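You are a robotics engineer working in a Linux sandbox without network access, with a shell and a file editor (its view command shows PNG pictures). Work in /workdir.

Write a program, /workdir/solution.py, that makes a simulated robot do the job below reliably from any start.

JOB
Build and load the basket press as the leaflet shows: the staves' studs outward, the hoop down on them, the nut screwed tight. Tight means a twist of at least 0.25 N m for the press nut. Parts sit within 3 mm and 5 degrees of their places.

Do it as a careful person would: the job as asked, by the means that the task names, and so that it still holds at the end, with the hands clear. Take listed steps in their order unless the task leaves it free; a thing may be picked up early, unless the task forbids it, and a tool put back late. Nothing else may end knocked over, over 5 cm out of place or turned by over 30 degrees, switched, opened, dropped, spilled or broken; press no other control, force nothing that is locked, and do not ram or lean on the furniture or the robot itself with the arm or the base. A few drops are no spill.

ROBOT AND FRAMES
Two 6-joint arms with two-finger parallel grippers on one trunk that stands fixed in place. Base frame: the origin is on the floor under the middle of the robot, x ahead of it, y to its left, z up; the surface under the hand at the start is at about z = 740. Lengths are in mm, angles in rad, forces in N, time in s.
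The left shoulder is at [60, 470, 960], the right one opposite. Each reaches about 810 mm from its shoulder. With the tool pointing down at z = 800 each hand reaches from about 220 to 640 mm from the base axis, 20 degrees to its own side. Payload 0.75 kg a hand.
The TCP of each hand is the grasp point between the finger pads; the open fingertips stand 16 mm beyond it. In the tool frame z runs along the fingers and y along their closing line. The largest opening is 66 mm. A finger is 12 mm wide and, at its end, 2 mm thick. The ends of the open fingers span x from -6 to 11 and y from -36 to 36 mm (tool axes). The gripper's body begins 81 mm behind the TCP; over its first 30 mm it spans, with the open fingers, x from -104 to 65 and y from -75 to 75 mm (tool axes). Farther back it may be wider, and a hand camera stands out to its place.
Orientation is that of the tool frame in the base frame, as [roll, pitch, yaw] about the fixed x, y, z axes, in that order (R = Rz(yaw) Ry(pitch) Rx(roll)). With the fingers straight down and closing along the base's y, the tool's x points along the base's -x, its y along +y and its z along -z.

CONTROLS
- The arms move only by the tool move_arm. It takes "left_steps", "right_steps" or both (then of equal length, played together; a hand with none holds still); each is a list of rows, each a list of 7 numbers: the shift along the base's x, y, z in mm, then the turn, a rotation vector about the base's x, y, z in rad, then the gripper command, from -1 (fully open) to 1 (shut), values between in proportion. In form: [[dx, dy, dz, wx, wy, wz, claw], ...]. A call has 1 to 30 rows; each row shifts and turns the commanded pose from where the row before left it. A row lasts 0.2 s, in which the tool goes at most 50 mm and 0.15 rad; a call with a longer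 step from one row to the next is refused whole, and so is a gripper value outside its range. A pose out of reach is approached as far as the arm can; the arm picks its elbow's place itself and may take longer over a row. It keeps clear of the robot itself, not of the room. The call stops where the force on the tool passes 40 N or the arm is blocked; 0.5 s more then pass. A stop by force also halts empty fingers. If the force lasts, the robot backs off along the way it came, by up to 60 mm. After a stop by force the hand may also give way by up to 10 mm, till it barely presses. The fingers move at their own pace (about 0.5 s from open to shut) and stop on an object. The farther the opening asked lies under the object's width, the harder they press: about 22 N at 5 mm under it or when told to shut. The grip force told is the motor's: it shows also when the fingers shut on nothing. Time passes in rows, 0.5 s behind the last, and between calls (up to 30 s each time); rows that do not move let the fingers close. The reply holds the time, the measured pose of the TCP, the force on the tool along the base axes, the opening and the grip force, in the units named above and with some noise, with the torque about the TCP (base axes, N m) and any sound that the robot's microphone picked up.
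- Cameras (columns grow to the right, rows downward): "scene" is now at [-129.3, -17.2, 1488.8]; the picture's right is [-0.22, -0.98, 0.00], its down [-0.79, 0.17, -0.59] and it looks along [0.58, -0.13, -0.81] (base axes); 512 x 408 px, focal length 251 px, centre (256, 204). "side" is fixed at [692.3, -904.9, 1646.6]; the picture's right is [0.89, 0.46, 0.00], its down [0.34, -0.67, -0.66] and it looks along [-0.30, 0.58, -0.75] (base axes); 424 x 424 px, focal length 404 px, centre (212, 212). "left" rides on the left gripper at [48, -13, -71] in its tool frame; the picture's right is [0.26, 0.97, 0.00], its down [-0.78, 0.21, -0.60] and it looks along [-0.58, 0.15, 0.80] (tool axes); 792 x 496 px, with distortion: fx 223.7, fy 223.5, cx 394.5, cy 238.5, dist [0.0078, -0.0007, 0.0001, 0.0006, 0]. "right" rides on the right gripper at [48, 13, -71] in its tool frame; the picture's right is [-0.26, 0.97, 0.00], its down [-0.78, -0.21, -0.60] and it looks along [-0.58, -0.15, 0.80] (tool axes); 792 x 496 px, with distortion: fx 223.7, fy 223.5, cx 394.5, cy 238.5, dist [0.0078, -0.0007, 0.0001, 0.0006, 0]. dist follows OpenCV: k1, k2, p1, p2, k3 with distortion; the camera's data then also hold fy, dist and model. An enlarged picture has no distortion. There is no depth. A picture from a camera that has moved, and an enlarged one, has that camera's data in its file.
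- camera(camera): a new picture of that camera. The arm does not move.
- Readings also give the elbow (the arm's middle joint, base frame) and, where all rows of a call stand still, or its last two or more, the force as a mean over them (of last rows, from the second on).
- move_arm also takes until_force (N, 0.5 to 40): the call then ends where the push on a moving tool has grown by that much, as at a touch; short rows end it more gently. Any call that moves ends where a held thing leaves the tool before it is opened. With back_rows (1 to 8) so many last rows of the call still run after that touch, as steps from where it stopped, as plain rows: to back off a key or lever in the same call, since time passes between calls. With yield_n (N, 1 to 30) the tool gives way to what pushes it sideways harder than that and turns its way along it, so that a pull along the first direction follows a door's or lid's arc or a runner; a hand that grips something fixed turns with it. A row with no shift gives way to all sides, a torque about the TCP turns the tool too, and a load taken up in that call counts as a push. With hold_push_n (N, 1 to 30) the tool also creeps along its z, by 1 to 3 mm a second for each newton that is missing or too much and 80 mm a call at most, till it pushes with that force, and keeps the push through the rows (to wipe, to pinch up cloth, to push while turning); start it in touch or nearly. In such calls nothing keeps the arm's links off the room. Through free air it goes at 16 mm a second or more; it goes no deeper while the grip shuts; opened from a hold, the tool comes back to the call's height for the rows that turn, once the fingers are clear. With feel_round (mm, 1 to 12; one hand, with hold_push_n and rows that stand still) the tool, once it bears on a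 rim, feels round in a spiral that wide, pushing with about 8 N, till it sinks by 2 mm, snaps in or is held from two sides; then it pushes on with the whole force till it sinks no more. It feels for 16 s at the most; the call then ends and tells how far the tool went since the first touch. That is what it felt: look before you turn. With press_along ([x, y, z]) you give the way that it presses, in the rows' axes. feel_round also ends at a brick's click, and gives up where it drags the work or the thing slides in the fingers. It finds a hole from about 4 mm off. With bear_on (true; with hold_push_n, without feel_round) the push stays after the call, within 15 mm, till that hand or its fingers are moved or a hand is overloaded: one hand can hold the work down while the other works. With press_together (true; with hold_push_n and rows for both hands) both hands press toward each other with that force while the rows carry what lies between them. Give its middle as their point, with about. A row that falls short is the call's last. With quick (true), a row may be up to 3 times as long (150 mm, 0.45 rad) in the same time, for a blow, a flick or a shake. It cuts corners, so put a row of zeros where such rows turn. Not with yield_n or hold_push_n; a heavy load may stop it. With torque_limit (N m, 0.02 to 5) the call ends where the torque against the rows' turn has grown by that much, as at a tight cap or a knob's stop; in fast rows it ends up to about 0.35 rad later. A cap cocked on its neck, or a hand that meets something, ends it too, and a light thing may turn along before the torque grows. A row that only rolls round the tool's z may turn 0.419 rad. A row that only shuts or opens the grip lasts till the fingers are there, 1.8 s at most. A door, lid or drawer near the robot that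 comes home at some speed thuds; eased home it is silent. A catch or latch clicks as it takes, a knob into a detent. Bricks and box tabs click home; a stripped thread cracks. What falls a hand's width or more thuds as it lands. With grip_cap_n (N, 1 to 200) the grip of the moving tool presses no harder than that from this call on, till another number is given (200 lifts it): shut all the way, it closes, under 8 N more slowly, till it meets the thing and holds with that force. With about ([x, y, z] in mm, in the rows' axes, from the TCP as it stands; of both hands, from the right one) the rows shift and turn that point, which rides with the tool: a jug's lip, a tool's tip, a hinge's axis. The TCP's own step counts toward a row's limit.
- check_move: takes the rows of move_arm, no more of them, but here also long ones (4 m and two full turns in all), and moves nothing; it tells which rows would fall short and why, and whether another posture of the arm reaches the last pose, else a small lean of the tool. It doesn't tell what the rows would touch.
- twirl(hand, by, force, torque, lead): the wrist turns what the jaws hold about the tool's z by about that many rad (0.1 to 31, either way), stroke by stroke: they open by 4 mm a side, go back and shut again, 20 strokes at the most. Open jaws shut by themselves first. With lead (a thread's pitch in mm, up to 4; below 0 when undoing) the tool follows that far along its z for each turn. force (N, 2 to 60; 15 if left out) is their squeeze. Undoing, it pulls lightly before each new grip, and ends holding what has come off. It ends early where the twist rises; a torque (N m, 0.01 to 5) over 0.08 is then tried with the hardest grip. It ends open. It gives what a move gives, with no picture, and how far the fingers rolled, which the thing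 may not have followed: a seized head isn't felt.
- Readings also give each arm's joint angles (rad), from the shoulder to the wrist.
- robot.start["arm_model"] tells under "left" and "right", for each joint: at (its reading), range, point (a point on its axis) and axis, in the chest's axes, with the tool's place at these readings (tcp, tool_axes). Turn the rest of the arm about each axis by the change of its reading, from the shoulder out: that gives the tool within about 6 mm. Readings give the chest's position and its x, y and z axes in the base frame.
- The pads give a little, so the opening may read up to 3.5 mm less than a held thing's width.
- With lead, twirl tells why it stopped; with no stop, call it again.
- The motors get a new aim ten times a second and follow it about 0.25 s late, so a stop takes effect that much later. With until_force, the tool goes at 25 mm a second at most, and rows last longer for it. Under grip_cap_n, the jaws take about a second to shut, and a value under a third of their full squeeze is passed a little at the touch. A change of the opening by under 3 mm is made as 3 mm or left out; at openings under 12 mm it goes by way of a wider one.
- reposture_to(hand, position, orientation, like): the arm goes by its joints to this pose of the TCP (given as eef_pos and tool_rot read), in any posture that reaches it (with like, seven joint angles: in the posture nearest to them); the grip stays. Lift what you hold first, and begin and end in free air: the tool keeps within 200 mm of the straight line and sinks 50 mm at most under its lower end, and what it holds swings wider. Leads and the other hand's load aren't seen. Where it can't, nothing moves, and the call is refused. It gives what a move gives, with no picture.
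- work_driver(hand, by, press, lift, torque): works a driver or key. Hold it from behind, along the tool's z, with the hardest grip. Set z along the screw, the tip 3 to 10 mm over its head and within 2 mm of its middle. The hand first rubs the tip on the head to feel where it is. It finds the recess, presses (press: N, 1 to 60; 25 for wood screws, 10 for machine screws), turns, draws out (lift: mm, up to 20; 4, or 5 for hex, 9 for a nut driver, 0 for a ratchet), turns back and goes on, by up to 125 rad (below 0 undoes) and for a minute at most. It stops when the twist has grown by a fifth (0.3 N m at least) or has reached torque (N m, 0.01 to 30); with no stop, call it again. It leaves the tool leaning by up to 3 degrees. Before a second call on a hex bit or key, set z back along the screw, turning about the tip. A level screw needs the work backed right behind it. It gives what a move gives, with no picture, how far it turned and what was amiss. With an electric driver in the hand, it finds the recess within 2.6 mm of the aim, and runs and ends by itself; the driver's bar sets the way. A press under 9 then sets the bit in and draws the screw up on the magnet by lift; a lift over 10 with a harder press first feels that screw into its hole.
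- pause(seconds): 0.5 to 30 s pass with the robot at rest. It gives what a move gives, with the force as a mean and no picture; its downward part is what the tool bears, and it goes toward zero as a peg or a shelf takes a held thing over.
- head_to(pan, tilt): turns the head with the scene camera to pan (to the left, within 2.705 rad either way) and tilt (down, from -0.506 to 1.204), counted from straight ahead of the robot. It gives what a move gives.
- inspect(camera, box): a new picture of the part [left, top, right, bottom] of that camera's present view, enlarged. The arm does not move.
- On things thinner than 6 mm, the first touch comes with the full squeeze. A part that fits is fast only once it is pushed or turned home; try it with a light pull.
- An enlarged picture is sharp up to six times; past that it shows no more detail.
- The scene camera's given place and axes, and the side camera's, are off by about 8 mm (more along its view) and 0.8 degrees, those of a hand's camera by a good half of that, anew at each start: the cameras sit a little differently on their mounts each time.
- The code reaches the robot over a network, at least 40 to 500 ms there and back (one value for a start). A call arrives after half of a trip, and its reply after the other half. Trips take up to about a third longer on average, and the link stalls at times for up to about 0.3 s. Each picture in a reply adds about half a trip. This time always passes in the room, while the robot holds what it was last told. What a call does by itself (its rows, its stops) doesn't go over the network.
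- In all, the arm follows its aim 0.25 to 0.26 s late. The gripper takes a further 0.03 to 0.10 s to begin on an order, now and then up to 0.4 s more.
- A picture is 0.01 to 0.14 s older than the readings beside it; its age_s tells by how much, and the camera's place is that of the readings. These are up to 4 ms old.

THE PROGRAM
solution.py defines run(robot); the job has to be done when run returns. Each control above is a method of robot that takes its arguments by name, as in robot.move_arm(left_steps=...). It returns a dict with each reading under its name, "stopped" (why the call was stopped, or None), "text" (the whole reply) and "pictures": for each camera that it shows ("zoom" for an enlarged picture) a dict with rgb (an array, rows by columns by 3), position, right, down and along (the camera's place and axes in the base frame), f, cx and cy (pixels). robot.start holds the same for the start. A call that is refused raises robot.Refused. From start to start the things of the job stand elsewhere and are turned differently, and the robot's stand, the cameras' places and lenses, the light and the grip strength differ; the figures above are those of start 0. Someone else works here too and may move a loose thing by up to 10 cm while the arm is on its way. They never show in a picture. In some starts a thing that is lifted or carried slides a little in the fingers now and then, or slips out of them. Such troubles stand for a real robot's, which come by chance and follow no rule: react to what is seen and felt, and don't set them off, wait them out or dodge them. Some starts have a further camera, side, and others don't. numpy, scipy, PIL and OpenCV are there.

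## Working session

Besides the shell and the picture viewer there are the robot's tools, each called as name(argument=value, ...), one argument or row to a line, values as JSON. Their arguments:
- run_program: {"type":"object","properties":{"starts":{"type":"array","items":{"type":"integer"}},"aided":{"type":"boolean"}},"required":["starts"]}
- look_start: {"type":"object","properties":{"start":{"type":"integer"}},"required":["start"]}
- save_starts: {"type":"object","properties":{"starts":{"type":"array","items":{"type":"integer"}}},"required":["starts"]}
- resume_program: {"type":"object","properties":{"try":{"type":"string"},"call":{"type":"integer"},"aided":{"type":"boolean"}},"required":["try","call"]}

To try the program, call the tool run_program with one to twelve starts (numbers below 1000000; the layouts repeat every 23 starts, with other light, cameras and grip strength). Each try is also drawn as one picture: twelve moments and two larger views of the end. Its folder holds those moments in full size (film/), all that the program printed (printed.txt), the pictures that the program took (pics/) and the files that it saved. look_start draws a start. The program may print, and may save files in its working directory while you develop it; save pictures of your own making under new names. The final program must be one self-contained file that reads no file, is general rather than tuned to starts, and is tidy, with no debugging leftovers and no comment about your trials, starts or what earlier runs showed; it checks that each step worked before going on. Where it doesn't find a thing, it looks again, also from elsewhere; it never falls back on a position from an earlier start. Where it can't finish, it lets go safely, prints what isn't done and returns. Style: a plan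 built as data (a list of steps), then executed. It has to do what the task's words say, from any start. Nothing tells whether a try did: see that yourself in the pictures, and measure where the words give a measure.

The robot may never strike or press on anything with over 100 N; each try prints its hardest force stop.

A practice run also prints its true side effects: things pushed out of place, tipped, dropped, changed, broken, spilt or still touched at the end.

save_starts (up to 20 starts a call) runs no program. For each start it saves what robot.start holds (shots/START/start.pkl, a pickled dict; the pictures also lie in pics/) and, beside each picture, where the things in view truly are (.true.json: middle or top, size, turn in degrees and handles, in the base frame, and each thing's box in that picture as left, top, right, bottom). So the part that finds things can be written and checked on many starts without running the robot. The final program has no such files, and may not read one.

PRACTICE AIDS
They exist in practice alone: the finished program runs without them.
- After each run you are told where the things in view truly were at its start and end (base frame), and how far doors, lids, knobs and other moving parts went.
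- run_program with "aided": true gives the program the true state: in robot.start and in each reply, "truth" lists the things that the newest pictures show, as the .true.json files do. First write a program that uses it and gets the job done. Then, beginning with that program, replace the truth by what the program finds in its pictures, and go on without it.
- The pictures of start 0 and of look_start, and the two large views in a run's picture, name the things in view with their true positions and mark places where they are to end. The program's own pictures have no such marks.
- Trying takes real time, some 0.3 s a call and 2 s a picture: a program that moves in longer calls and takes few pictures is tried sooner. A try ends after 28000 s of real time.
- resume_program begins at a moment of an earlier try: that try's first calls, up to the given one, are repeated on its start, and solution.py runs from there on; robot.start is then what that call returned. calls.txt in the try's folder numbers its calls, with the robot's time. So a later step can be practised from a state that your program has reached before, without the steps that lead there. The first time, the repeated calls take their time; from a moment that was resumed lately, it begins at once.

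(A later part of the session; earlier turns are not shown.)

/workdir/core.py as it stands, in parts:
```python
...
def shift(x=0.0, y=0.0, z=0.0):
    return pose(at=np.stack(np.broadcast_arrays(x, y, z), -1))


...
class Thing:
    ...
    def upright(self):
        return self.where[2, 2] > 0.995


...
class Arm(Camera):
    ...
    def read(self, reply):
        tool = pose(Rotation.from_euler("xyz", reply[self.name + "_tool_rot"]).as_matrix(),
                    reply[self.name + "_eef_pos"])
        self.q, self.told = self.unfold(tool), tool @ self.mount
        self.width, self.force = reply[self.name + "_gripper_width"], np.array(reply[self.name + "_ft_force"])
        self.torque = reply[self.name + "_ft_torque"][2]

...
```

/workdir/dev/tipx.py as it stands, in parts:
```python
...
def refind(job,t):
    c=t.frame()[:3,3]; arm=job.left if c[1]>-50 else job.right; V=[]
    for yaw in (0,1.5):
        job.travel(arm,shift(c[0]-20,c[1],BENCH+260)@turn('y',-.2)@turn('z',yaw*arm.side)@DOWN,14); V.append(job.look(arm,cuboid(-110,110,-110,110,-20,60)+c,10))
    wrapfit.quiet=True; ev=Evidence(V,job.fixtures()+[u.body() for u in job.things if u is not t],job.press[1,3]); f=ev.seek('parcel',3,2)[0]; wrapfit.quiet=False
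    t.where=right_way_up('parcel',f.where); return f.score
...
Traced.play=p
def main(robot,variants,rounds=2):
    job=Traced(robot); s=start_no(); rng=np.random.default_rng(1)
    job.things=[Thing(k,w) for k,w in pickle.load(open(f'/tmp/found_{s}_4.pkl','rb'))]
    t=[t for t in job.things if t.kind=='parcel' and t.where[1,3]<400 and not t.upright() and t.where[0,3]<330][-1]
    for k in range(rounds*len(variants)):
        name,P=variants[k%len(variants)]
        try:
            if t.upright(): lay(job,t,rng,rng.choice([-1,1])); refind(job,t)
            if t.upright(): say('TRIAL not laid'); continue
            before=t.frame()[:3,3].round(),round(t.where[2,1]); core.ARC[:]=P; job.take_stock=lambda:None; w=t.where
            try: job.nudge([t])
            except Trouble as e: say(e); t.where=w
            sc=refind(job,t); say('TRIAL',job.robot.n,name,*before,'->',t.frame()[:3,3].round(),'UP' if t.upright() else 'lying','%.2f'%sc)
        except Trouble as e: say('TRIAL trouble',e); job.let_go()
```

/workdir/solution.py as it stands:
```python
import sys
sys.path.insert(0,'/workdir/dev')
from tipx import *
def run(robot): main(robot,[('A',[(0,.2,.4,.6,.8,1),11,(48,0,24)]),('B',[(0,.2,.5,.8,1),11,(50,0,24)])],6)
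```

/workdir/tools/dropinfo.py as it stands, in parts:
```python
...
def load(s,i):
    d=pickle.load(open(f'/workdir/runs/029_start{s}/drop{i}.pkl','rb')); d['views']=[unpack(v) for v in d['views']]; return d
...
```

```bash
cd /workdir && sed -i 's/job.take_stock=lambda:None;/Traced.take_stock=lambda s:None;/' dev/tipx.py && python3 - <<'E'
s=open('/workdir/dev/tipx.py').read()
s=s.replace("    for k in range(rounds*len(variants)):","    refind(job,t) if os.environ.get('X') else 0\n    for k in range(rounds*len(variants)):")
s=s.replace("""    job.things=[Thing(k,w) for k,w in pickle.load(open(f'/tmp/found_{s}_4.pkl','rb'))]
    t=[t for t in job.things if t.kind=='parcel' and t.where[1,3]<400 and not t.upright() and t.where[0,3]<330][-1]""","""    job.things=[Thing(k,w) for k,w in pickle.load(open(f'/tmp/found_{s}_4.pkl','rb'))]
    t=[t for t in job.things if t.kind=='parcel' and t.where[1,3]<400 and not t.upright() and t.where[0,3]<330][-1]
    if at: t.where=shift(*at,BENCH); refind(job,t)""").replace("def main(robot,variants,rounds=2):","def main(robot,variants,rounds=2,at=None):")
open('/workdir/dev/tipx.py','w').write(s)
E
sed -i 's/\],6)/],6,(394,-525))/' solution.py; python3 -c "import solution"; ls runs/039_start101 | grep state; tail -2 runs/039_start101/calls.txt; grep -n "" runs/039_start101/log.txt | tail -8 | cut -c1-150
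```

```text
state_0536_1193.0.pkl
535 1193.0 s move_arm
536 1193.3 s inspect
15:   press left tip z 39.1 F [-1.6  2.8 10.7] axis [-0.16  0.19 -0.97] x [-0.6  0.7  0.2] went [ 36. -43. -22.] q [-0.8  0.6  1.7  0.1  1.1  0.1] 
16:TRIAL 513 A [324. 223. 758.] -1 -> [361. 181. 780.] UP 0.58
17:   517 locate 0.67/217 [ 0.7  0.3 -0.7 -0.  -0.3 -0.2]
18:      grip 523 w 36.4 F [0.8 6.  0.6]
19:   525 in_hand 0.61/181 [-0.8 -0.4 -0.5 -0.1 -0.2  0.6]
20:   529 in_hand 0.63/189 [ 0.5  0.2  1.  -0.2 -3.8  0. ]
21:   536 locate 0.23/243 [ 7.  13.4  7.2  0.7  0.2  4.2]
22:lay: a parcel is not where it should be
```

```bash
cd /workdir; ls; wc -l src/*.py core.py; cat solution.py | head -30; ls runs | tail -20
```

```text
__pycache__
core.py
dev
pics
runs
shots
solution.py
src
start0
tools
v
   175 src/1_geo.py
   136 src/2_parts.py
   180 src/3_views.py
   252 src/4_find.py
   253 src/5_arms.py
   118 src/6_rig.py
   309 src/7_plan.py
   133 src/8_survey.py
   393 src/9_job.py
  1949 core.py
  3898 total
import sys
sys.path.insert(0,'/workdir/dev')
from tipx import *
def run(robot): main(robot,[('A',[(0,.2,.4,.6,.8,1),11,(48,0,24)]),('B',[(0,.2,.5,.8,1),11,(50,0,24)])],6,(394,-525))
030_start107
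030_start108
031_start109
031_start110
031_start111
031_start112
032_start113
032_start114
032_start115
032_start116
033_start117
033_start118
033_start119
033_start121
034_start54
035_start54
036_start54
037_start54
038_start54
039_start101
```

```bash
cd /workdir; cat src/7_plan.py
```

```text
# ---------------------------------------------------------------- keeping clear, and choosing grasps

Load = namedtuple("Load", "thing grasp held origin")  # held: its pose in the tool frame; origin: the tool's, at first
Move = namedtuple("Move", "cost thing arm grasp swivel goal")
RELAY = 1.3                                        # the cost of setting a part down on its way
SWIVELS = np.array([(0, 0), *product(np.array([-1, 1, -2, 2, -3, 3]) / 4.5, (0, -4, 4))])  # how askew and aside
IN_HAND = np.array([2.5, 1, 2.5, 0.02, 0.05, 0.03])  # how a part may shift and turn between the pads
CARES = [(25, 0.12), (16, 0.05), (10, 0), (4, 0), (0, 0)]  # the room kept on a way, and how it grows from its ends
LIFT = 25                                          # how far a part is lifted before it is carried
LET_GO = 4.5                                       # how far each finger opens to let go


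def gaps(middles, radii, obstacles, most=40.0, floor=BENCH):
    """For rows of balls, the least gap to any obstacle (bulk, pose) and to the bench."""
    least = np.minimum(most, (middles[..., 2] - radii).min(1) - floor)
    low, high = (middles - radii[:, None]).min(1), (middles + radii[:, None]).max(1)
    for bulk, where in obstacles:
        corners = carry(where, bulk.corners)
        rows = np.flatnonzero(((low < corners.max(0) + most) & (high > corners.min(0) - most)).all(1))
        if len(rows):
            local = carry(inv(where), middles[rows])
            boxed = np.maximum(bulk.low - local, local - bulk.high).max(2)
            row, ball = np.nonzero(boxed - radii < least[rows, None])
            np.minimum.at(least, rows[row], bulk.distance(local[row, ball]) - radii[ball])
    return least


def clearance(arm, q, opening, obstacles, load=None):
    """How far the hand, forearm and load keep from everything, for rows of readings."""
    middles, radii = arm.balls(q, opening)
    if load:
        points = load.thing.shape.points[::2]
        middles = np.concatenate([middles, carry(arm.tool(q) @ load.held, points)], 1)
        radii = np.r_[radii, np.zeros(len(points))]
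    return gaps(middles, radii, obstacles)


def route(arm, start, goal, opening, obstacles, load, cares=CARES):
    """Readings to pass through on the way to a goal, well above the bench and clear of everything; or None."""
    ends, probes = np.array([start, goal]), [(0, 0, 110), (0, 0, 0), (0, 70, -90)]
    tips = carry(arm.tool(ends), probes)
    room = np.minimum(clearance(arm, ends, opening, obstacles, load), 25)

    @lru_cache(maxsize=None)
    def free(a, b, margin, widening):
        q = np.linspace(a, b, int(np.abs(np.subtract(b, a)).max() / 0.02) + 2)
        away = length(carry(arm.tool(q), probes)[:, None] - tips).max(2)
        need = np.minimum(margin, (room - 2 + widening * away).min(1))
        low = np.minimum(BENCH + 135, (tips[:, 1, 2] - 5 + 0.8 * np.maximum(away - 25, 0)).min(1))
        return (arm.tool(q)[:, 2, 3] > low).all() and all(
            (clearance(arm, q[k::3], opening, obstacles, load) > need[k::3]).all() for k in range(min(3, len(q))))

    def detours(q, *care):
        """Straight ways out from one end, as lists of readings."""
        tool = arm.tool(q)
        inward = unit((arm.shoulder - tool)[:3, 3] * (1, 1, 0))
        steps = [inward * back + (0, 0, up) for up in (45, 90, 140, 200, 260) for back in (0, 30, 70, 120, 200)]
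        steps += [carry(turn("z", k * PI / 2), 25 * inward) + (0, 0, 70) for k in (1, 2, 3)]
        found = arm.solve(pose(at=steps + [-tool[:3, 2] * back for back in (50, 100)]) @ tool)
        return [()] + [(tuple(p),) for p in found[within_reach(found) > -0.03] if free(tuple(q), tuple(p), *care)]

    def effort(stops):
        return length(np.diff(stops, axis=0) * (1, 1.5, 1, 0.4, 0.4, 0.1)).sum() + 0.05 * len(stops)

    for care in cares:
        for middle in ((), (tuple(arm.solve(arm.home)),)):
            ways = [(tuple(start), *a, *middle, *b, tuple(goal))
                    for a, b in product(detours(start, *care), detours(goal, *care))]
            for stops in sorted(ways, key=effort):
                if all(free(a, b, *care) for a, b in zip(stops, stops[1:])):
                    return np.array(stops[1:])
    return None


def delivery(arm, start, load, goal, obstacles, cares=CARES):
    """A route with a load to the first free entry of its goal, or None."""
    kind = load.thing.kind
    for entry in KINDS[kind].entries if in_press(kind, goal) else [(0, 0, LIFT)]:
        q = arm.solve(beside(goal, entry) @ inv(load.held))
        if within_reach(q) > -0.03 and clearance(arm, q[None], load.grasp.width, obstacles, load) > 4:
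            stops = route(arm, start, q, load.grasp.width, obstacles, load, cares)
            if stops is not None:
                return stops
    return None


def backed(tool, mm=48):
    return tool @ shift(z=-mm)


def raised(arm, tool):
    """A tool pose as far over the given one as the arm reaches, up to a hand's width."""
    tools = shift(z=np.array([110, 90, 70, 50, 35, 25])) @ tool
    return tools[np.argmax(np.r_[within_reach(arm.solve(tools[:-1])) > -0.03, True])]


def off_bench(arm, tools):
    """For which tool poses the hand's body keeps off the bench."""
    balls = arm.hand()
    return (tools[..., 2, :3] @ balls[:, :3].T + tools[..., 2, 3:] > BENCH + 0.5 + 1.25 * balls[:, 3]).all(-1)


def strain(arm, tools):
    """A cost of tool poses from reach and lean alone; infinite if they cannot be used."""
    q, lifted, back = (arm.solve(t) for t in (tools, shift(z=LIFT) @ tools, backed(tools)))
    spare = np.minimum(np.minimum(within_reach(q), within_reach(lifted)), within_reach(back))
    lean = np.arccos(np.clip(-tools[..., 2, 2], -1, 1))
    cost = 0.6 * lean ** 2 + 4 * np.maximum(0.2 - spare, 0)
    usable = (spare > 0) & (lean < 1.4) & (np.abs(back - q).max(-1) < 0.9) & off_bench(arm, tools)
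    return np.where(usable, cost, np.inf)


def way_in(tool):
    return backed(tool, np.array([0, 12, 28, 48]))


def way_down(tool):
    return shift(z=np.array([0, 9, 18, 27])) @ tool


def crowding(arm, tools, opening, obstacles, least):
    """A cost of how near the hand comes to other things at these poses."""
    middles, radii = arm.balls(arm.solve(tools), opening)
    if (middles[..., 2] - 1.25 * radii).min() < BENCH + min(0.5, 2 * least):
        return np.inf
    gap = gaps(middles, radii, obstacles, 12.0, floor=0).min()
    return 0.08 * (12 - gap) if gap > least else np.inf


@lru_cache(maxsize=None)
def awkwardness(arm, kind):
    """A cost for each grasp of a kind of part: its own, and how unsure the hand camera leaves the part's pose."""
    costs, shape, blank = [], SHAPES[kind], np.zeros((*arm.size[::-1] // 4, 3))
    for grasp in KINDS[kind].grasps:
        view = View(blank, arm.f / 4, arm.centre / 4, grasp.pose @ arm.lens(), fingers(grasp.pose, grasp.width, 3))
        pads = grasp.pose @ shift(*PAD)
        points, _, normals = sight(view, shape, SAME, most=9999)
        lever = levers(view, pads, points, normals) * IN_HAND
        values, axes = np.linalg.eigh(lever.T @ lever + np.eye(6))
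        doubts = [apart(shape, SAME, pads @ twist(step) @ inv(pads)) for step in (axes / np.sqrt(values)).T * IN_HAND]
        costs.append(grasp.cost + 0.5 * max(length(doubts) - 1.2, 0))
    return np.array(costs)


def swivelled(tool, angle, aside=0.0):
    """A tool pose turned about the upright through its pads, and shifted along its closing line."""
    pads = pose(at=(tool @ shift(*PAD))[..., :3, 3])
    return pads @ turn("z", angle) @ inv(pads) @ tool @ shift(y=aside)


def breadth(grasp, angle):
    """How far apart the fingers are when they meet a part askew."""
    return grasp.width / np.cos(angle) + 16 * np.abs(np.tan(angle))


def spread_for(grasp, swivel):
    """The opening with which the fingers close in on a grasp."""
    return min(WIDEST, breadth(grasp, swivel[0]) + 2 * grasp.gap + 16 * abs(swivel[0]))


def taking(arm, thing, obstacles, bound):
    """For each grasp, the cost of taking a thing by it, and by how much the hand has to swivel the thing."""
    grasps, height = KINDS[thing.kind].grasps, thing.corners()[:, 2].min() - BENCH
    where = shift(z=max(0, -height)) @ thing.where
    tools = swivelled(where @ np.array([grasp.pose for grasp in grasps])[:, None], *SWIVELS.T)
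    costs = strain(arm, tools) + awkwardness(arm, thing.kind)[:, None] + np.sqrt(np.abs(SWIVELS)) @ (4, 0.05)
    costs += 1.5 * np.array([[arm.tried.count((thing.kind, k))] for k in range(len(grasps))])
    hemmed, with_it = height > 30, (obstacles + [(thing.shape.bulk, where)], 1)
    costs[:, 1:] += np.inf if hemmed else 0
    least, swivels = np.full(len(grasps), float(bound)), np.zeros((len(grasps), 2))
    for k, j in zip(*np.unravel_index(np.argsort(costs, axis=None), costs.shape)):
        if costs[k, j] < min(least[k], least.min() + 0.8 if j else bound):
            cost = costs[k, j] + crowding(arm, way_in(tools[k, j]), spread_for(grasps[k], SWIVELS[j]),
                                          *(with_it if j else (obstacles, -1 if hemmed else 2)))
            if cost < least[k]:
                least[k], swivels[k] = cost, SWIVELS[j]
    return np.where(least < bound, least, np.inf), swivels


def in_press(kind, where):
    return carry(where, SHAPES[kind].middle)[2] > BENCH + RING


def putting(arm, kind, goals, costs, obstacles, before):
    """For each grasp, the cost of putting a part at the best of the goals, and that goal's number."""
    grasps = KINDS[kind].grasps
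    least, chosen = np.full(len(grasps), np.inf), np.zeros(len(grasps), int)
    for k in np.argsort(before):
        if before[k] + costs.min() < least.min() + 1.5:
            totals = strain(arm, goals @ grasps[k].pose) + costs + before[k]
            if in_press(kind, goals[0]):
                entries = goals[:, None] @ pose(at=KINDS[kind].entries) @ grasps[k].pose
                totals += np.where(within_reach(arm.solve(entries)).max(1) > 0.02, grasps[k].seating, np.inf)
            for j in np.argsort(totals)[:12]:
                if totals[j] < least[k]:
                    tool, width = goals[j] @ grasps[k].pose, grasps[k].width
                    cost = totals[j] + max(crowding(arm, way_in(tool), width + 2 * LET_GO, obstacles, 0),
                                           crowding(arm, way_down(tool), width, obstacles, 0))
                    if cost < least[k]:
                        least[k], chosen[k] = cost, j
    return least, chosen


def best_move(arm, thing, goals, costs, obstacles, bound):
    """The cheapest way under a bound for an arm to take a thing to one of the goals, or None."""
    before, swivels = taking(arm, thing, obstacles, bound - costs.min())
    if in_press(thing.kind, goals[0]):
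        before[swivels.any(1) & [grasp.width > 15 for grasp in KINDS[thing.kind].grasps]] = np.inf
    totals, chosen = putting(arm, thing.kind, goals, costs, obstacles, before)
    k = np.argmin(totals)
    return Move(totals[k], thing, arm, k, swivels[k], goals[chosen[k]]) if totals[k] < bound else None


def resting_places(arm, kind, stage, goals, costs, obstacles, bench):
    """Free places to set a part down in a given way, with the cost of taking it on to one of the goals."""
    shape, rest = SHAPES[kind], at_rest(kind, stage)
    grasps = np.array([grasp.pose for grasp in KINDS[kind].grasps])
    before = np.where(off_bench(arm, rest @ grasps) & ((rest @ grasps)[:, 2, 2] < -0.3), awkwardness(arm, kind), np.inf)
    onward = putting(arm, kind, goals, costs, obstacles, before)[0]
    good = np.argsort(onward)[:8]
    if np.isinf(onward.min()):
        return np.zeros((0, 4, 4)), np.zeros(0)
    spots = prism(np.mgrid[200:700:20, -600:400:20].reshape(2, -1).T, BENCH)
    spots = spots[(bench.distance(spots) < -12) & (gaps(spots[:, None], np.zeros(1), obstacles, 25.0, floor=0) > 20)]
    places = (pose(at=spots)[:, None] @ turn("z", np.arange(12) * PI / 6) @ stage).reshape(-1, 4, 4)
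    settled = places @ inv(stage) @ shift(z=-BENCH) @ rest
    totals = (strain(arm, settled[:, None] @ grasps[good]) + onward[good]).min(1)
    places, settled, totals = (values[np.isfinite(totals)] for values in (places, settled, totals))
    points = shape.points[::len(shape.points) // 40]
    room = gaps(carry(settled, points), np.zeros(len(points)), obstacles, 50.0, floor=0)
    totals += RELAY * (1 + length(stage[2, :3] - rest[2, :3])) + 0.025 * (50 - room)
    return places[room > 14], totals[room > 14]


def flicks(thing):
    """Ways (cost, fingertip's path, part's poses) to stand up a lying parcel, over the lower edge of an end."""
    face = np.sign(thing.where[2, 1])
    for end in (-1, 1) if thing.kind == "parcel" and abs(thing.where[2, 1]) > 0.85 else ():
        foot = thing.where @ pose(np.array([(0, end * face, 0), (0, 0, face), (end, 0, 0)]),
                                  (0, -18.2 * face, 39.7 * (1 + end)))
        tipped = foot @ turn("y", np.array(ARC[0]) * np.arccos(-foot[2, 0]))
        if foot[2, 0] < 0.15:
            path = [*carry(tipped[:-1], [(-ARC[1], 0, 39.5)]), carry(levelled(foot, foot[2, 3]), ARC[2])]
            yield 0, np.vstack(path), tipped @ inv(foot) @ thing.where


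ARC = [(0, .2, .4, .6, .8, 1), 11, (48, 0, 24)]


def shoves(thing):
    """Like flicks: ways to push a part along the bench."""
    middle, corners = thing.frame()[:3, 3], thing.corners()
    for along in turn("z", np.arange(16) * PI / 8)[:, :3, 0] if corners[:, 2].min() < BENCH + 10 else ():
        path = np.outer(np.linspace(-22, 45, 16) + ((corners - middle) @ along).min(), along) + (*middle[:2], BENCH + 15)
        yield 5, path, pose(at=np.outer(np.arange(4) * 15, along)) @ thing.where


def best_nudge(arms, thing, obstacles, bench):
    """The best way to move a part with the shut fingers' tip: cost, part, arm, and the tool's poses."""
    best, points = (np.inf, thing, None, None), thing.shape.points[::4]
    for cost, path, places in [*flicks(thing), *shoves(thing)]:
        room = gaps(carry(places, points), np.zeros(len(points)), obstacles, 60.0, floor=0)
        outside = bench.distance(carry(places, thing.shape.middle[None])[:, 0])
        if room[1:].min() < min(2, room[0] - 1) or outside[-1] > max(0, outside[0] - 10):
            continue
        heading = turn("z", np.arctan2(*(path[-1] - path[0])[1::-1]))
        for arm, lean, aside, spin in product(arms, np.arange(4) * 0.25, np.arange(-3, 4) * 0.25, np.arange(4) * PI / 2):
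            hand = heading @ turn("x", aside) @ turn("y", -lean if cost else lean) @ turn("z", spin) @ DOWN
            tools = pose(hand[:3, :3], path) @ shift(-4.7, 0, -16)
            total = cost + strain(arm, tools).max() + 0.05 * (60 - room[-1]) + (lean == 0)
            if total < best[0]:
                total += crowding(arm, np.vstack([way_in(tools[0]), tools]), 0, obstacles, 7)
                best = min(best, (total, thing, arm, tools), key=lambda way: way[0])
    return best


def viewpoints(arm, target, taken, count):
    """Readings, unlike each other and those taken before, at which the hand camera looks down at a target."""
    rng, chosen = np.random.default_rng(2), []
    spin, lean, roll, distance = rng.uniform((-PI, 0, -PI, 260), (PI, 0.8, PI, 430), (3000, 4)).T
    tools = turn("z", spin) @ turn("y", lean) @ turn("z", roll) @ DOWN
    lens = tools @ arm.lens()
    gaze = lens[:, :3, :3] @ unit(np.array([0, -0.62, 1]))
    tools[:, :3, 3] = target - gaze * distance[:, None] - lens[:, :3, 3]
    q, hand = arm.solve(tools), carry(tools, np.vstack([PALM.corners, (0, 0, 16), (65, 0, -70)]))
    q = q[(within_reach(q) > 0.1) & (gaze[:, 2] < -0.6) & (hand[..., 1] * arm.side > -330).all(1)
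          & ((hand[..., 2] > BENCH + SPINDLE + 50) & (hand[..., 0] > 130) & (hand[..., 0] < 600)).all(1)]
    while len(q) and len(chosen) < count:
        chosen.append(q[np.argmax(length((q[:, None] - [*taken, *chosen]) * (3, 2, 2, 1.5, 1.5, 0.6)).min(1))])
    return sorted(chosen, key=lambda stop: stop[5])


def stroke(arm, nut):
    """Tool poses that turn the nut on by up to half a turn, leaning outward no more than the reach needs."""
    hub, angles = pose(at=carry(nut, (0, 0, 16))), np.linspace(0, PI, 29)
    outward = turn("z", np.arctan2(*(hub - arm.shoulder)[1::-1, 3]))
    best = (0, [])
    for lean, flip in product(np.arange(5) * 0.07, (SAME, HALF_TURN)):
        tools = (hub @ outward @ turn("y", -lean) @ inv(hub @ outward) @ nut @ flip
                 @ turn("z", -angles) @ shift(z=-angles * PITCH / (2 * PI)) @ HUB_GRASP.pose)
        q = arm.solve(tools)
        good = np.minimum(within_reach(q), within_reach(arm.solve(backed(tools, 30)))) > 0.01
        count = np.argmin(np.r_[good & (q[:, 5] >= q[0, 5]), False])
        best = max(best, (count - 30 * lean, tools[:count]), key=lambda option: option[0])
    if len(best[1]) < 8:
        raise Trouble("the nut cannot be turned from here")
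    return best[1]
```

```bash
cd /workdir; cat src/9_job.py
```

```text
# ---------------------------------------------------------------- the job

SEATED = (2, 2, 1, 0.015, 0.015, 0.04)             # how a part that was let go may stand from its seat
PROBES = 1.2 * np.array([(0, 0), (0, 0), (-1, 0), (1, 0), (0, 1), (0, -1), (0, 0), (-1, 1), (1, -1), (-1, -1), (1, 1)])
BASKET = Shape([lathe((78, FLOOR), (78, 168), sides=12)], 10)


def stages(thing, more):
    """How a part may be set down when it is to get to its seat in so many more moves."""
    kind, now = KINDS[thing.kind], rest_of(thing.kind, thing.where)
    if more == 1:
        return [SAME] + kind.tips * (now is not SAME)
    return [now] + [rest for rest in kind.rests[1:] if rest[2, 2] > now[2, 2] + 0.3]


def holds(arm):
    """Whether the fingers are still kept apart by their load."""
    return arm.load is not None and arm.width > 0.4 * arm.load.grasp.width


class Job(Survey):
    """The steps of building the press."""

    # ------------------------------------------------------------ choosing

    def seat_poses(self, kind, seat):
        return self.press @ KINDS[kind].seats[seat] @ KINDS[kind].twins

    def open_seats(self, kind):
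        """The numbers of the empty seats, the one farthest from the right shoulder first."""
        taken = [thing.seat for thing in self.things if thing.kind == kind]
        reach = length((self.press @ KINDS[kind].seats - self.right.shoulder)[:, :2, 3])
        return [k for k in np.argsort(-reach) if k not in taken]

    def choose(self, loose, seat, relays=(0, 1, 2)):
        """Like cheapest, but of the moves for which there is a free way."""
        for _ in range(8):
            move, more = self.cheapest(loose, seat, relays)
            if not move:
                break
            arm, thing, grasp = move.arm, move.thing, KINDS[move.thing.kind].grasps[move.grasp]
            start = arm.solve(shift(z=LIFT) @ swivelled(thing.where @ grasp.pose, *move.swivel))
            load = Load(thing, grasp, inv(grasp.pose), None)
            if delivery(arm, start, load, move.goal, self.obstacles(thing), CARES[3:4]) is not None:
                break
            arm.tried.append((thing.kind, move.grasp))
        return move, more

    def cheapest(self, loose, seat, relays):
        """The best next move of one of some like parts toward a seat, and how many more it needs after that."""
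        best, bound = (None, 0), np.inf
        goals = {thing: (self.seat_poses(thing.kind, seat), np.zeros(len(KINDS[thing.kind].twins))) for thing in loose}
        for more, thing in product(range(3), loose):
            obstacles, tired = self.obstacles(thing), 1.5 * thing.moves * more
            if bound < (RELAY + 0.5 + 3 * (more > 1)) * more + tired or not len(goals[thing][0]):
                continue
            if more:
                found = [resting_places(arm, thing.kind, stage, *goals[thing], obstacles, self.bench)
                         for arm in self.arms for stage in stages(thing, more)]
                goals[thing] = [np.concatenate(column) for column in zip(*found)]
            places, costs = goals[thing]
            for arm in self.arms if len(places) and more in relays else ():
                move = best_move(arm, thing, places, costs + tired, obstacles, bound)
                if move:
                    best, bound = (move, more), move.cost
        return best

    def shut_off(self, thing):
        """Whether the finished basket would make a thing much harder to take than it is now."""
        now, later = (min(taking(arm, thing, obstacles, 20)[0].min() for arm in self.arms)
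                      for obstacles in (self.obstacles(thing), self.obstacles(*self.things) + [(BASKET, self.press)]))
        return later > now + 2

    # ------------------------------------------------------------ looking

    def locate(self, arm, thing, least=0.4):
        """Find a loose thing anew with the hand camera."""
        view, screens = self.look(arm, thing.corners(), 18), self.screens(thing)
        tilt = 0.01 if thing.upright() else 0.04
        fit = hunt(view, [thing.body()], thing.frame(), (5, 5, 1.5, tilt, tilt, 0.06), screens)
        if fit.share < least:
            raise Trouble(f"a {thing.kind} is not where it should be")
        if fit.share > 0.4:
            thing.where = fit.motion @ thing.where
            thing.where = facing([view.reduced(2)], thing, screens, 15)

    def in_hand(self, arm, margin=12):
        """Measure how the load sits in the fingers, where it may slide and swing; gives the view if it shows that."""
        thing, grasp, held, _ = arm.load
        if not holds(arm):
            raise Trouble(f"the {thing.kind} has left the fingers")
        thing.where = arm.tool() @ held
        view, screens, pads = self.look(arm, thing.corners(), margin), self.screens(thing), arm.tool() @ shift(*PAD)
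        between = inv(grasp.pose @ shift(*PAD))

        def fitted(picture, where, *effort):
            slip = inv(pads) @ where @ inv(between)
            flat = pads @ shift(slip[0, 3], 0, slip[2, 3]) @ turn("y", np.arctan2(slip[0, 2], slip[0, 0])) @ between
            fit = align([picture], [(thing.shape, flat)], pads, IN_HAND, screens, *effort, start=where @ inv(flat))
            return fit._replace(motion=fit.motion @ flat)

        def support(fit):
            return (fit.share - 0.25) * fit.count

        best = fitted(view, thing.where, (16, 8, 4))
        if best.count < 70:
            return view
        if best.share < 0.52:
            small = view.reduced(3)
            fits = [fitted(small, pads @ turn("y", swing) @ inv(pads) @ shift(z=-slide) @ thing.where, (8, 4), 16)
                    for swing, slide in product(np.arange(-8, 9) * 0.14, (0, 7, 14))]
            other = max((fitted(view, fit.motion, (8, 4)) for fit in sorted(fits, key=support)[-4:]), key=support)
            best = other if other.share > 0.45 and support(other) > 1.25 * support(best) else best
        if best.share < 0.36 or support(best) < 16:
            return None
        thing.where, arm.load = best.motion, arm.load._replace(held=inv(arm.tool()) @ best.motion)
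        return view

    def watch(self, arm, margin=12):
        """Like in_hand, where the load has to be seen."""
        view = self.in_hand(arm, margin)
        if not view:
            raise Trouble(f"the {arm.load.thing.kind} is not seen well in the fingers")
        return view

    def gauge(self, arm, seat):
        """Look at the load and the press together; gives the seat as it lies for this arm here."""
        return self.seen_seat(self.watch(arm, 22), arm.load.thing, seat)

    def seen_seat(self, view, thing, seat):
        """A seat as it lies in a view of the press, with a thing before it."""
        fit = align([view], self.assembly(), seat, (1.5, 1.5, 0.7, 0.004, 0.004, 0.004), [(*thing.body(), 1.5)])
        return fit.motion @ seat if fit.share > 0.3 else seat

    # ------------------------------------------------------------ handling

    def pick(self, move):
        """Take a thing up; tells False if it stands elsewhere than planned for."""
        arm, thing, planned = move.arm, move.thing, move.thing.where
        grasp = KINDS[thing.kind].grasps[move.grasp]
        opening = spread_for(grasp, move.swivel)
        self.travel(arm, backed(swivelled(planned @ grasp.pose, *move.swivel)), opening + 16)
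        self.locate(arm, thing)
        if apart(thing.shape, planned, thing.where) > 8:
            return False
        tool = swivelled(thing.where @ grasp.pose, *move.swivel)
        self.glide(arm, backed(tool, 26), opening=opening)
        self.settle(arm, backed(tool, 26), PAD, 1.5)
        arm.tried.append((thing.kind, move.grasp))
        if not self.settle(arm, tool, PAD, 1.2, 1.2, step=4) and length((arm.tool() - tool)[:3, 3]) > 4:
            raise Trouble(f"the fingers do not get round the {thing.kind}")
        self.grip(arm, 0)
        angles = np.linspace(0, move.swivel[0], 9)
        askew = swivelled(thing.where @ grasp.pose, np.interp(arm.width, breadth(grasp, angles), angles))
        grasp = grasp._replace(pose=inv(thing.where) @ askew)
        arm.load = Load(thing, grasp, inv(grasp.pose), tool)
        self.glide(arm, shift(z=LIFT) @ tool)
        self.in_hand(arm)
        return True

    def holding(self, arm, goal, x=0.0, y=0.0, z=0.0):
        """The tool's pose that holds the load at an offset from a goal, if the hand has room at that goal."""
        tool = goal @ inv(arm.load.held)
        if (within_reach(arm.solve(tool)) < -0.06
                or np.isinf(crowding(arm, way_down(tool), arm.width, self.obstacles(arm.load.thing), -1.5))):
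            raise Trouble(f"the {arm.load.thing.kind} has shifted too far in the fingers")
        return beside(goal, (x, y, z)) @ inv(arm.load.held)

    def release(self, arm):
        thing, grasp, held, _ = arm.load
        thing.where, arm.load = arm.tool() @ held, None
        self.relax(arm)
        self.grip(arm, grasp.width + 2 * LET_GO)
        self.glide(arm, backed(arm.tool(), 22), step=4)
        self.glide(arm, backed(arm.tool(), 26), opening=grasp.width + 2 * grasp.gap + 16)

    def set_down(self, arm, goal):
        """Stand the load on the bench."""
        thing = arm.load.thing
        self.watch(arm)
        self.glide(arm, self.holding(arm, goal, 0, 0, 7), step=5)
        goal = shift(*(arm.tool() @ arm.load.held - goal)[:2, 3]) @ goal
        self.glide(arm, self.holding(arm, goal, 0, 0, -3), step=2, free=False)
        self.release(arm)
        thing.where = at_rest(thing.kind, goal)
        self.locate(arm, thing)

    def deliver(self, arm, goal):
        """Carry the load to just before its goal."""
        self.holding(arm, goal)
        stops = delivery(arm, arm.q, arm.load, goal, self.obstacles(arm.load.thing))
        if stops is None:
            raise Trouble(f"the {arm.load.thing.kind} cannot be brought to its place")
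        self.sweep(arm, stops)

    def insert(self, arm, seat):
        """Lower the load into its seat; where it meets a rim or ends up aside, lift it and aim anew."""
        thing = arm.load.thing
        kind, sole = KINDS[thing.kind], thing.shape.corners[thing.shape.corners[:, 2] < 1]
        levels = [*np.arange(kind.gate - 7, 1, -10), -1.5]
        berth = -kind.berth * unit(carry(inv(seat), self.press[:3, 3])[:2])
        goal, hover = self.gauge(arm, seat), kind.gate + 5
        for probe in PROBES:
            aside = (berth + probe) * (hover > kind.gate)
            self.settle(arm, self.holding(arm, goal, *aside, hover), arm.load.held[:3, 3], kind.slack, step=5)
            for height in [height for height in levels if height < hover]:
                self.glide(arm, self.holding(arm, goal, *aside * (height > 0), height), step=3, free=False)
                goal = self.gauge(arm, seat)
                miss = inv(goal) @ thing.where
                if miss[2, 3] > max(height + 5, 4.5) or carry(miss, sole)[:, 2].max() > max(height, 0) + 8:
                    hover = kind.gate + 5
                    break
            else:
                if length(miss[:2, 3]) < kind.play and abs(miss[1, 0]) < 0.06:
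                    return
                hover = 5
            self.glide(arm, shift(z=hover + 3 - miss[2, 3]) @ arm.tool(), step=5, free=False)
            goal = self.gauge(arm, seat)
        raise Trouble(f"the {thing.kind} does not go into its place")

    def confirm(self, arm, thing, seat):
        """Look at a part that was let go in its seat; tells whether it sits there."""
        view = self.look(arm, thing.corners(), 22)
        goal = self.seen_seat(view, thing, seat)
        fit = align([view], [(thing.shape, goal)], goal @ shift(*thing.shape.middle), SEATED,
                    self.screens(thing), (16, 8, 4))
        if fit.share < 0.3:
            raise Trouble(f"the {thing.kind} is not seen in its place")
        miss = inv(goal) @ fit.motion @ goal
        sits = (length((carry(miss, thing.shape.middle) - thing.shape.middle)[:2]) < KINDS[thing.kind].leeway
                and miss[2, 3] < 3 and length(untwist(miss)[3:]) < 0.06)
        thing.where = seat @ (levelled(miss, 0) if sits else miss)
        return sits

    def carry_out(self, move, seat=None):
        """Take a part to the bench, or to the seat with that number."""
        if self.pick(move):
            self.deliver(move.arm, move.goal)
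            if seat is None:
                self.set_down(move.arm, move.goal)
            else:
                self.insert(move.arm, move.goal)
                self.release(move.arm)
                move.thing.seat = seat if self.confirm(move.arm, move.thing, move.goal) else None
            move.thing.moves += 1
            move.arm.tried.clear()

    def nudge(self, parts):
        """Where none of some parts can be taken as it lies, stand one up or push it into the open."""
        def planned(arms, things):
            ways = [best_nudge(arms, thing, self.obstacles(thing), self.bench) for thing in things]
            if all(np.isinf(way[0]) for way in ways):
                raise Trouble("no part for this step can be reached")
            return min(ways, key=lambda way: way[0])[1:]

        thing, arm, tools = planned(self.arms, parts)
        self.travel(arm, backed(tools[0], 70), 40)
        self.locate(arm, thing)
        _, _, tools = planned([arm], [thing])
        self.travel(arm, backed(tools[0], 48), 0.1)
        if not self.settle(arm, shift(z=5) @ tools[0], PAD, 2, 2, step=5):
            raise Trouble(f"the fingertips do not get to the {thing.kind}")
        self.lower(arm, shift(z=-5) @ tools[0], 2)
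        path = arm.solve(tools)
        self.play(arm, path[1:] - path[0] + arm.aim)
        self.glide(arm, backed(arm.tool(), 48))
        self.take_stock()

    def fetch(self):
        """Bring within easy reach what stands far behind the press."""
        for thing in 2 * [thing for thing in self.things if thing.kind != "parcel"]:
            move, _ = self.choose([thing] if self.shut_off(thing) else [], 0, (1, 2))
            if move:
                self.carry_out(move)

    def fill(self, kind, left):
        """Seat parts of a kind till so many seats are left, by way of the bench where one grasp will not do."""
        for _ in range(10):
            seats = self.open_seats(kind)
            if len(seats) <= left:
                return
            loose = [thing for thing in self.things if thing.seat is None]
            astray = [thing for thing in loose if overlap(thing.body(), (BASKET, self.press))][:1]
            parts = astray or [thing for thing in loose if thing.kind == kind]
            move, more = self.choose(parts, seats[0]) if parts and parts[0].kind == kind else self.choose(parts, 0, (1, 2))
            if move:
                self.carry_out(move, None if more else seats[0])
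            else:
                self.nudge(parts)
        raise Trouble(f"a {kind} does not get to its place")

    def tighten(self):
        """Screw the nut down by half turns till it bears on the blocks with the twist asked for."""
        arm, nut = self.right, next(thing for thing in self.things if thing.kind == "nut")
        opening, idle = HUB_GRASP.width + 2 * HUB_GRASP.gap, [0.1]
        for _ in range(40):
            self.travel(arm, backed(stroke(arm, nut.where)[0], 30), opening)
            self.locate(arm, nut, 0.3)
            local = inv(self.press) @ nut.where
            nut.where = self.press @ levelled(local, local[2, 3])
            tools = stroke(arm, nut.where)
            self.travel(arm, backed(tools[0], 30), opening)
            self.settle(arm, tools[0], PAD, 1.5, 1.5, step=4)
            self.grip(arm, 0)
            if abs(arm.width - HUB_GRASP.width) > 4:
                raise Trouble("the fingers have missed the nut's hub")
            before, goal = arm.q[5], np.median(idle) + TIGHT
            aims = arm.solve(shift(z=-2.5) @ tools) - arm.lag.at(arm.q, 0)
            if self.play(arm, [*aims[1:], aims[-1]], torque_limit=0.3):
                for _ in range(45):
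                    if arm.torque < goal and arm.aim[5] < JOINT_HIGH[5]:
                        self.play(arm, [arm.aim + (0, 0, 0, 0, 0, 0.015)] * 2)
            else:
                idle.append(min(arm.torque, 0.3))
            twist_felt, turned = arm.torque, arm.q[5] - before
            self.relax(arm)
            self.grip(arm, opening)
            self.glide(arm, backed(arm.tool(), 30), step=5)
            nut.where = nut.where @ turn("z", -turned) @ shift(z=-turned * PITCH / (2 * PI))
            if twist_felt >= goal:
                if local[2, 3] > NUT_HOME + 4:
                    raise Trouble("the nut has seized above the blocks")
                return
        raise Trouble("the nut does not draw tight")

    # ------------------------------------------------------------ after trouble

    def let_go(self):
        """Put what a hand still holds back where it was taken; open the hand and draw it back."""
        for arm in self.arms:
            if holds(arm) and length((arm.tool() - arm.load.origin)[:2, 3]) > 12:
                self.glide(arm, raised(arm, arm.tool()), step=5, free=False)
                self.travel(arm, raised(arm, arm.load.origin))
            if holds(arm):
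                self.lower(arm, arm.load.origin)
            if arm.load or arm.tool()[2, 3] < BENCH + SPINDLE + 30:
                arm.load = None
                self.relax(arm)
                self.grip(arm, max(arm.opening, arm.width + 2 * LET_GO))
                self.glide(arm, backed(arm.tool(), 35), step=5, free=False)

    def attempt(self, action, arguments):
        """Carry out a step; after trouble, free the hands, look anew and try again. Tells if it is done."""
        for tries in range(TRIES):
            try:
                if tries:
                    self.let_go()
                    if self.bench:
                        self.take_stock()
                getattr(self, action)(*arguments)
                return True
            except (Trouble, self.robot.Refused) as trouble:
                print(f"Trouble: {trouble}")
        return False

    def withdraw(self):
        for action in (self.let_go, self.let_go, self.park):
            try:
                action()
            except (Trouble, self.robot.Refused) as trouble:
                print(f"Trouble: {trouble}")


def seating(words, kind):
    """A step for each seat of a kind of part."""
    return [(words, "fill", kind, left) for left in reversed(range(len(KINDS[kind].seats)))]


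TRIES = 8
PLAN = [
    ("find the press", "find_fixtures"),
    ("calibrate the cameras and arms", "calibrate"),
    ("find the parts", "take_stock"),
    ("fetch the parts from behind the press", "fetch"),
    *seating("load the parcels", "parcel"),
    *seating("stand the staves in their slots, studs outward", "stave"),
    *seating("lower the hoop onto the studs", "hoop"),
    *seating("lay in the half boards", "board"),
    *seating("lay on the blocks", "block"),
    *seating("set the nut on the spindle", "nut"),
    ("screw the nut tight", "tighten"),
]


def run(robot):
    job = Job(robot)
    for number, (_, action, *arguments) in enumerate(PLAN):
        if not job.attempt(action, arguments):
            print("Not done:", "; ".join(dict.fromkeys(step[0] for step in PLAN[number:])))
            break
    else:
        print("The press is built and the nut is tight.")
    job.withdraw()
```

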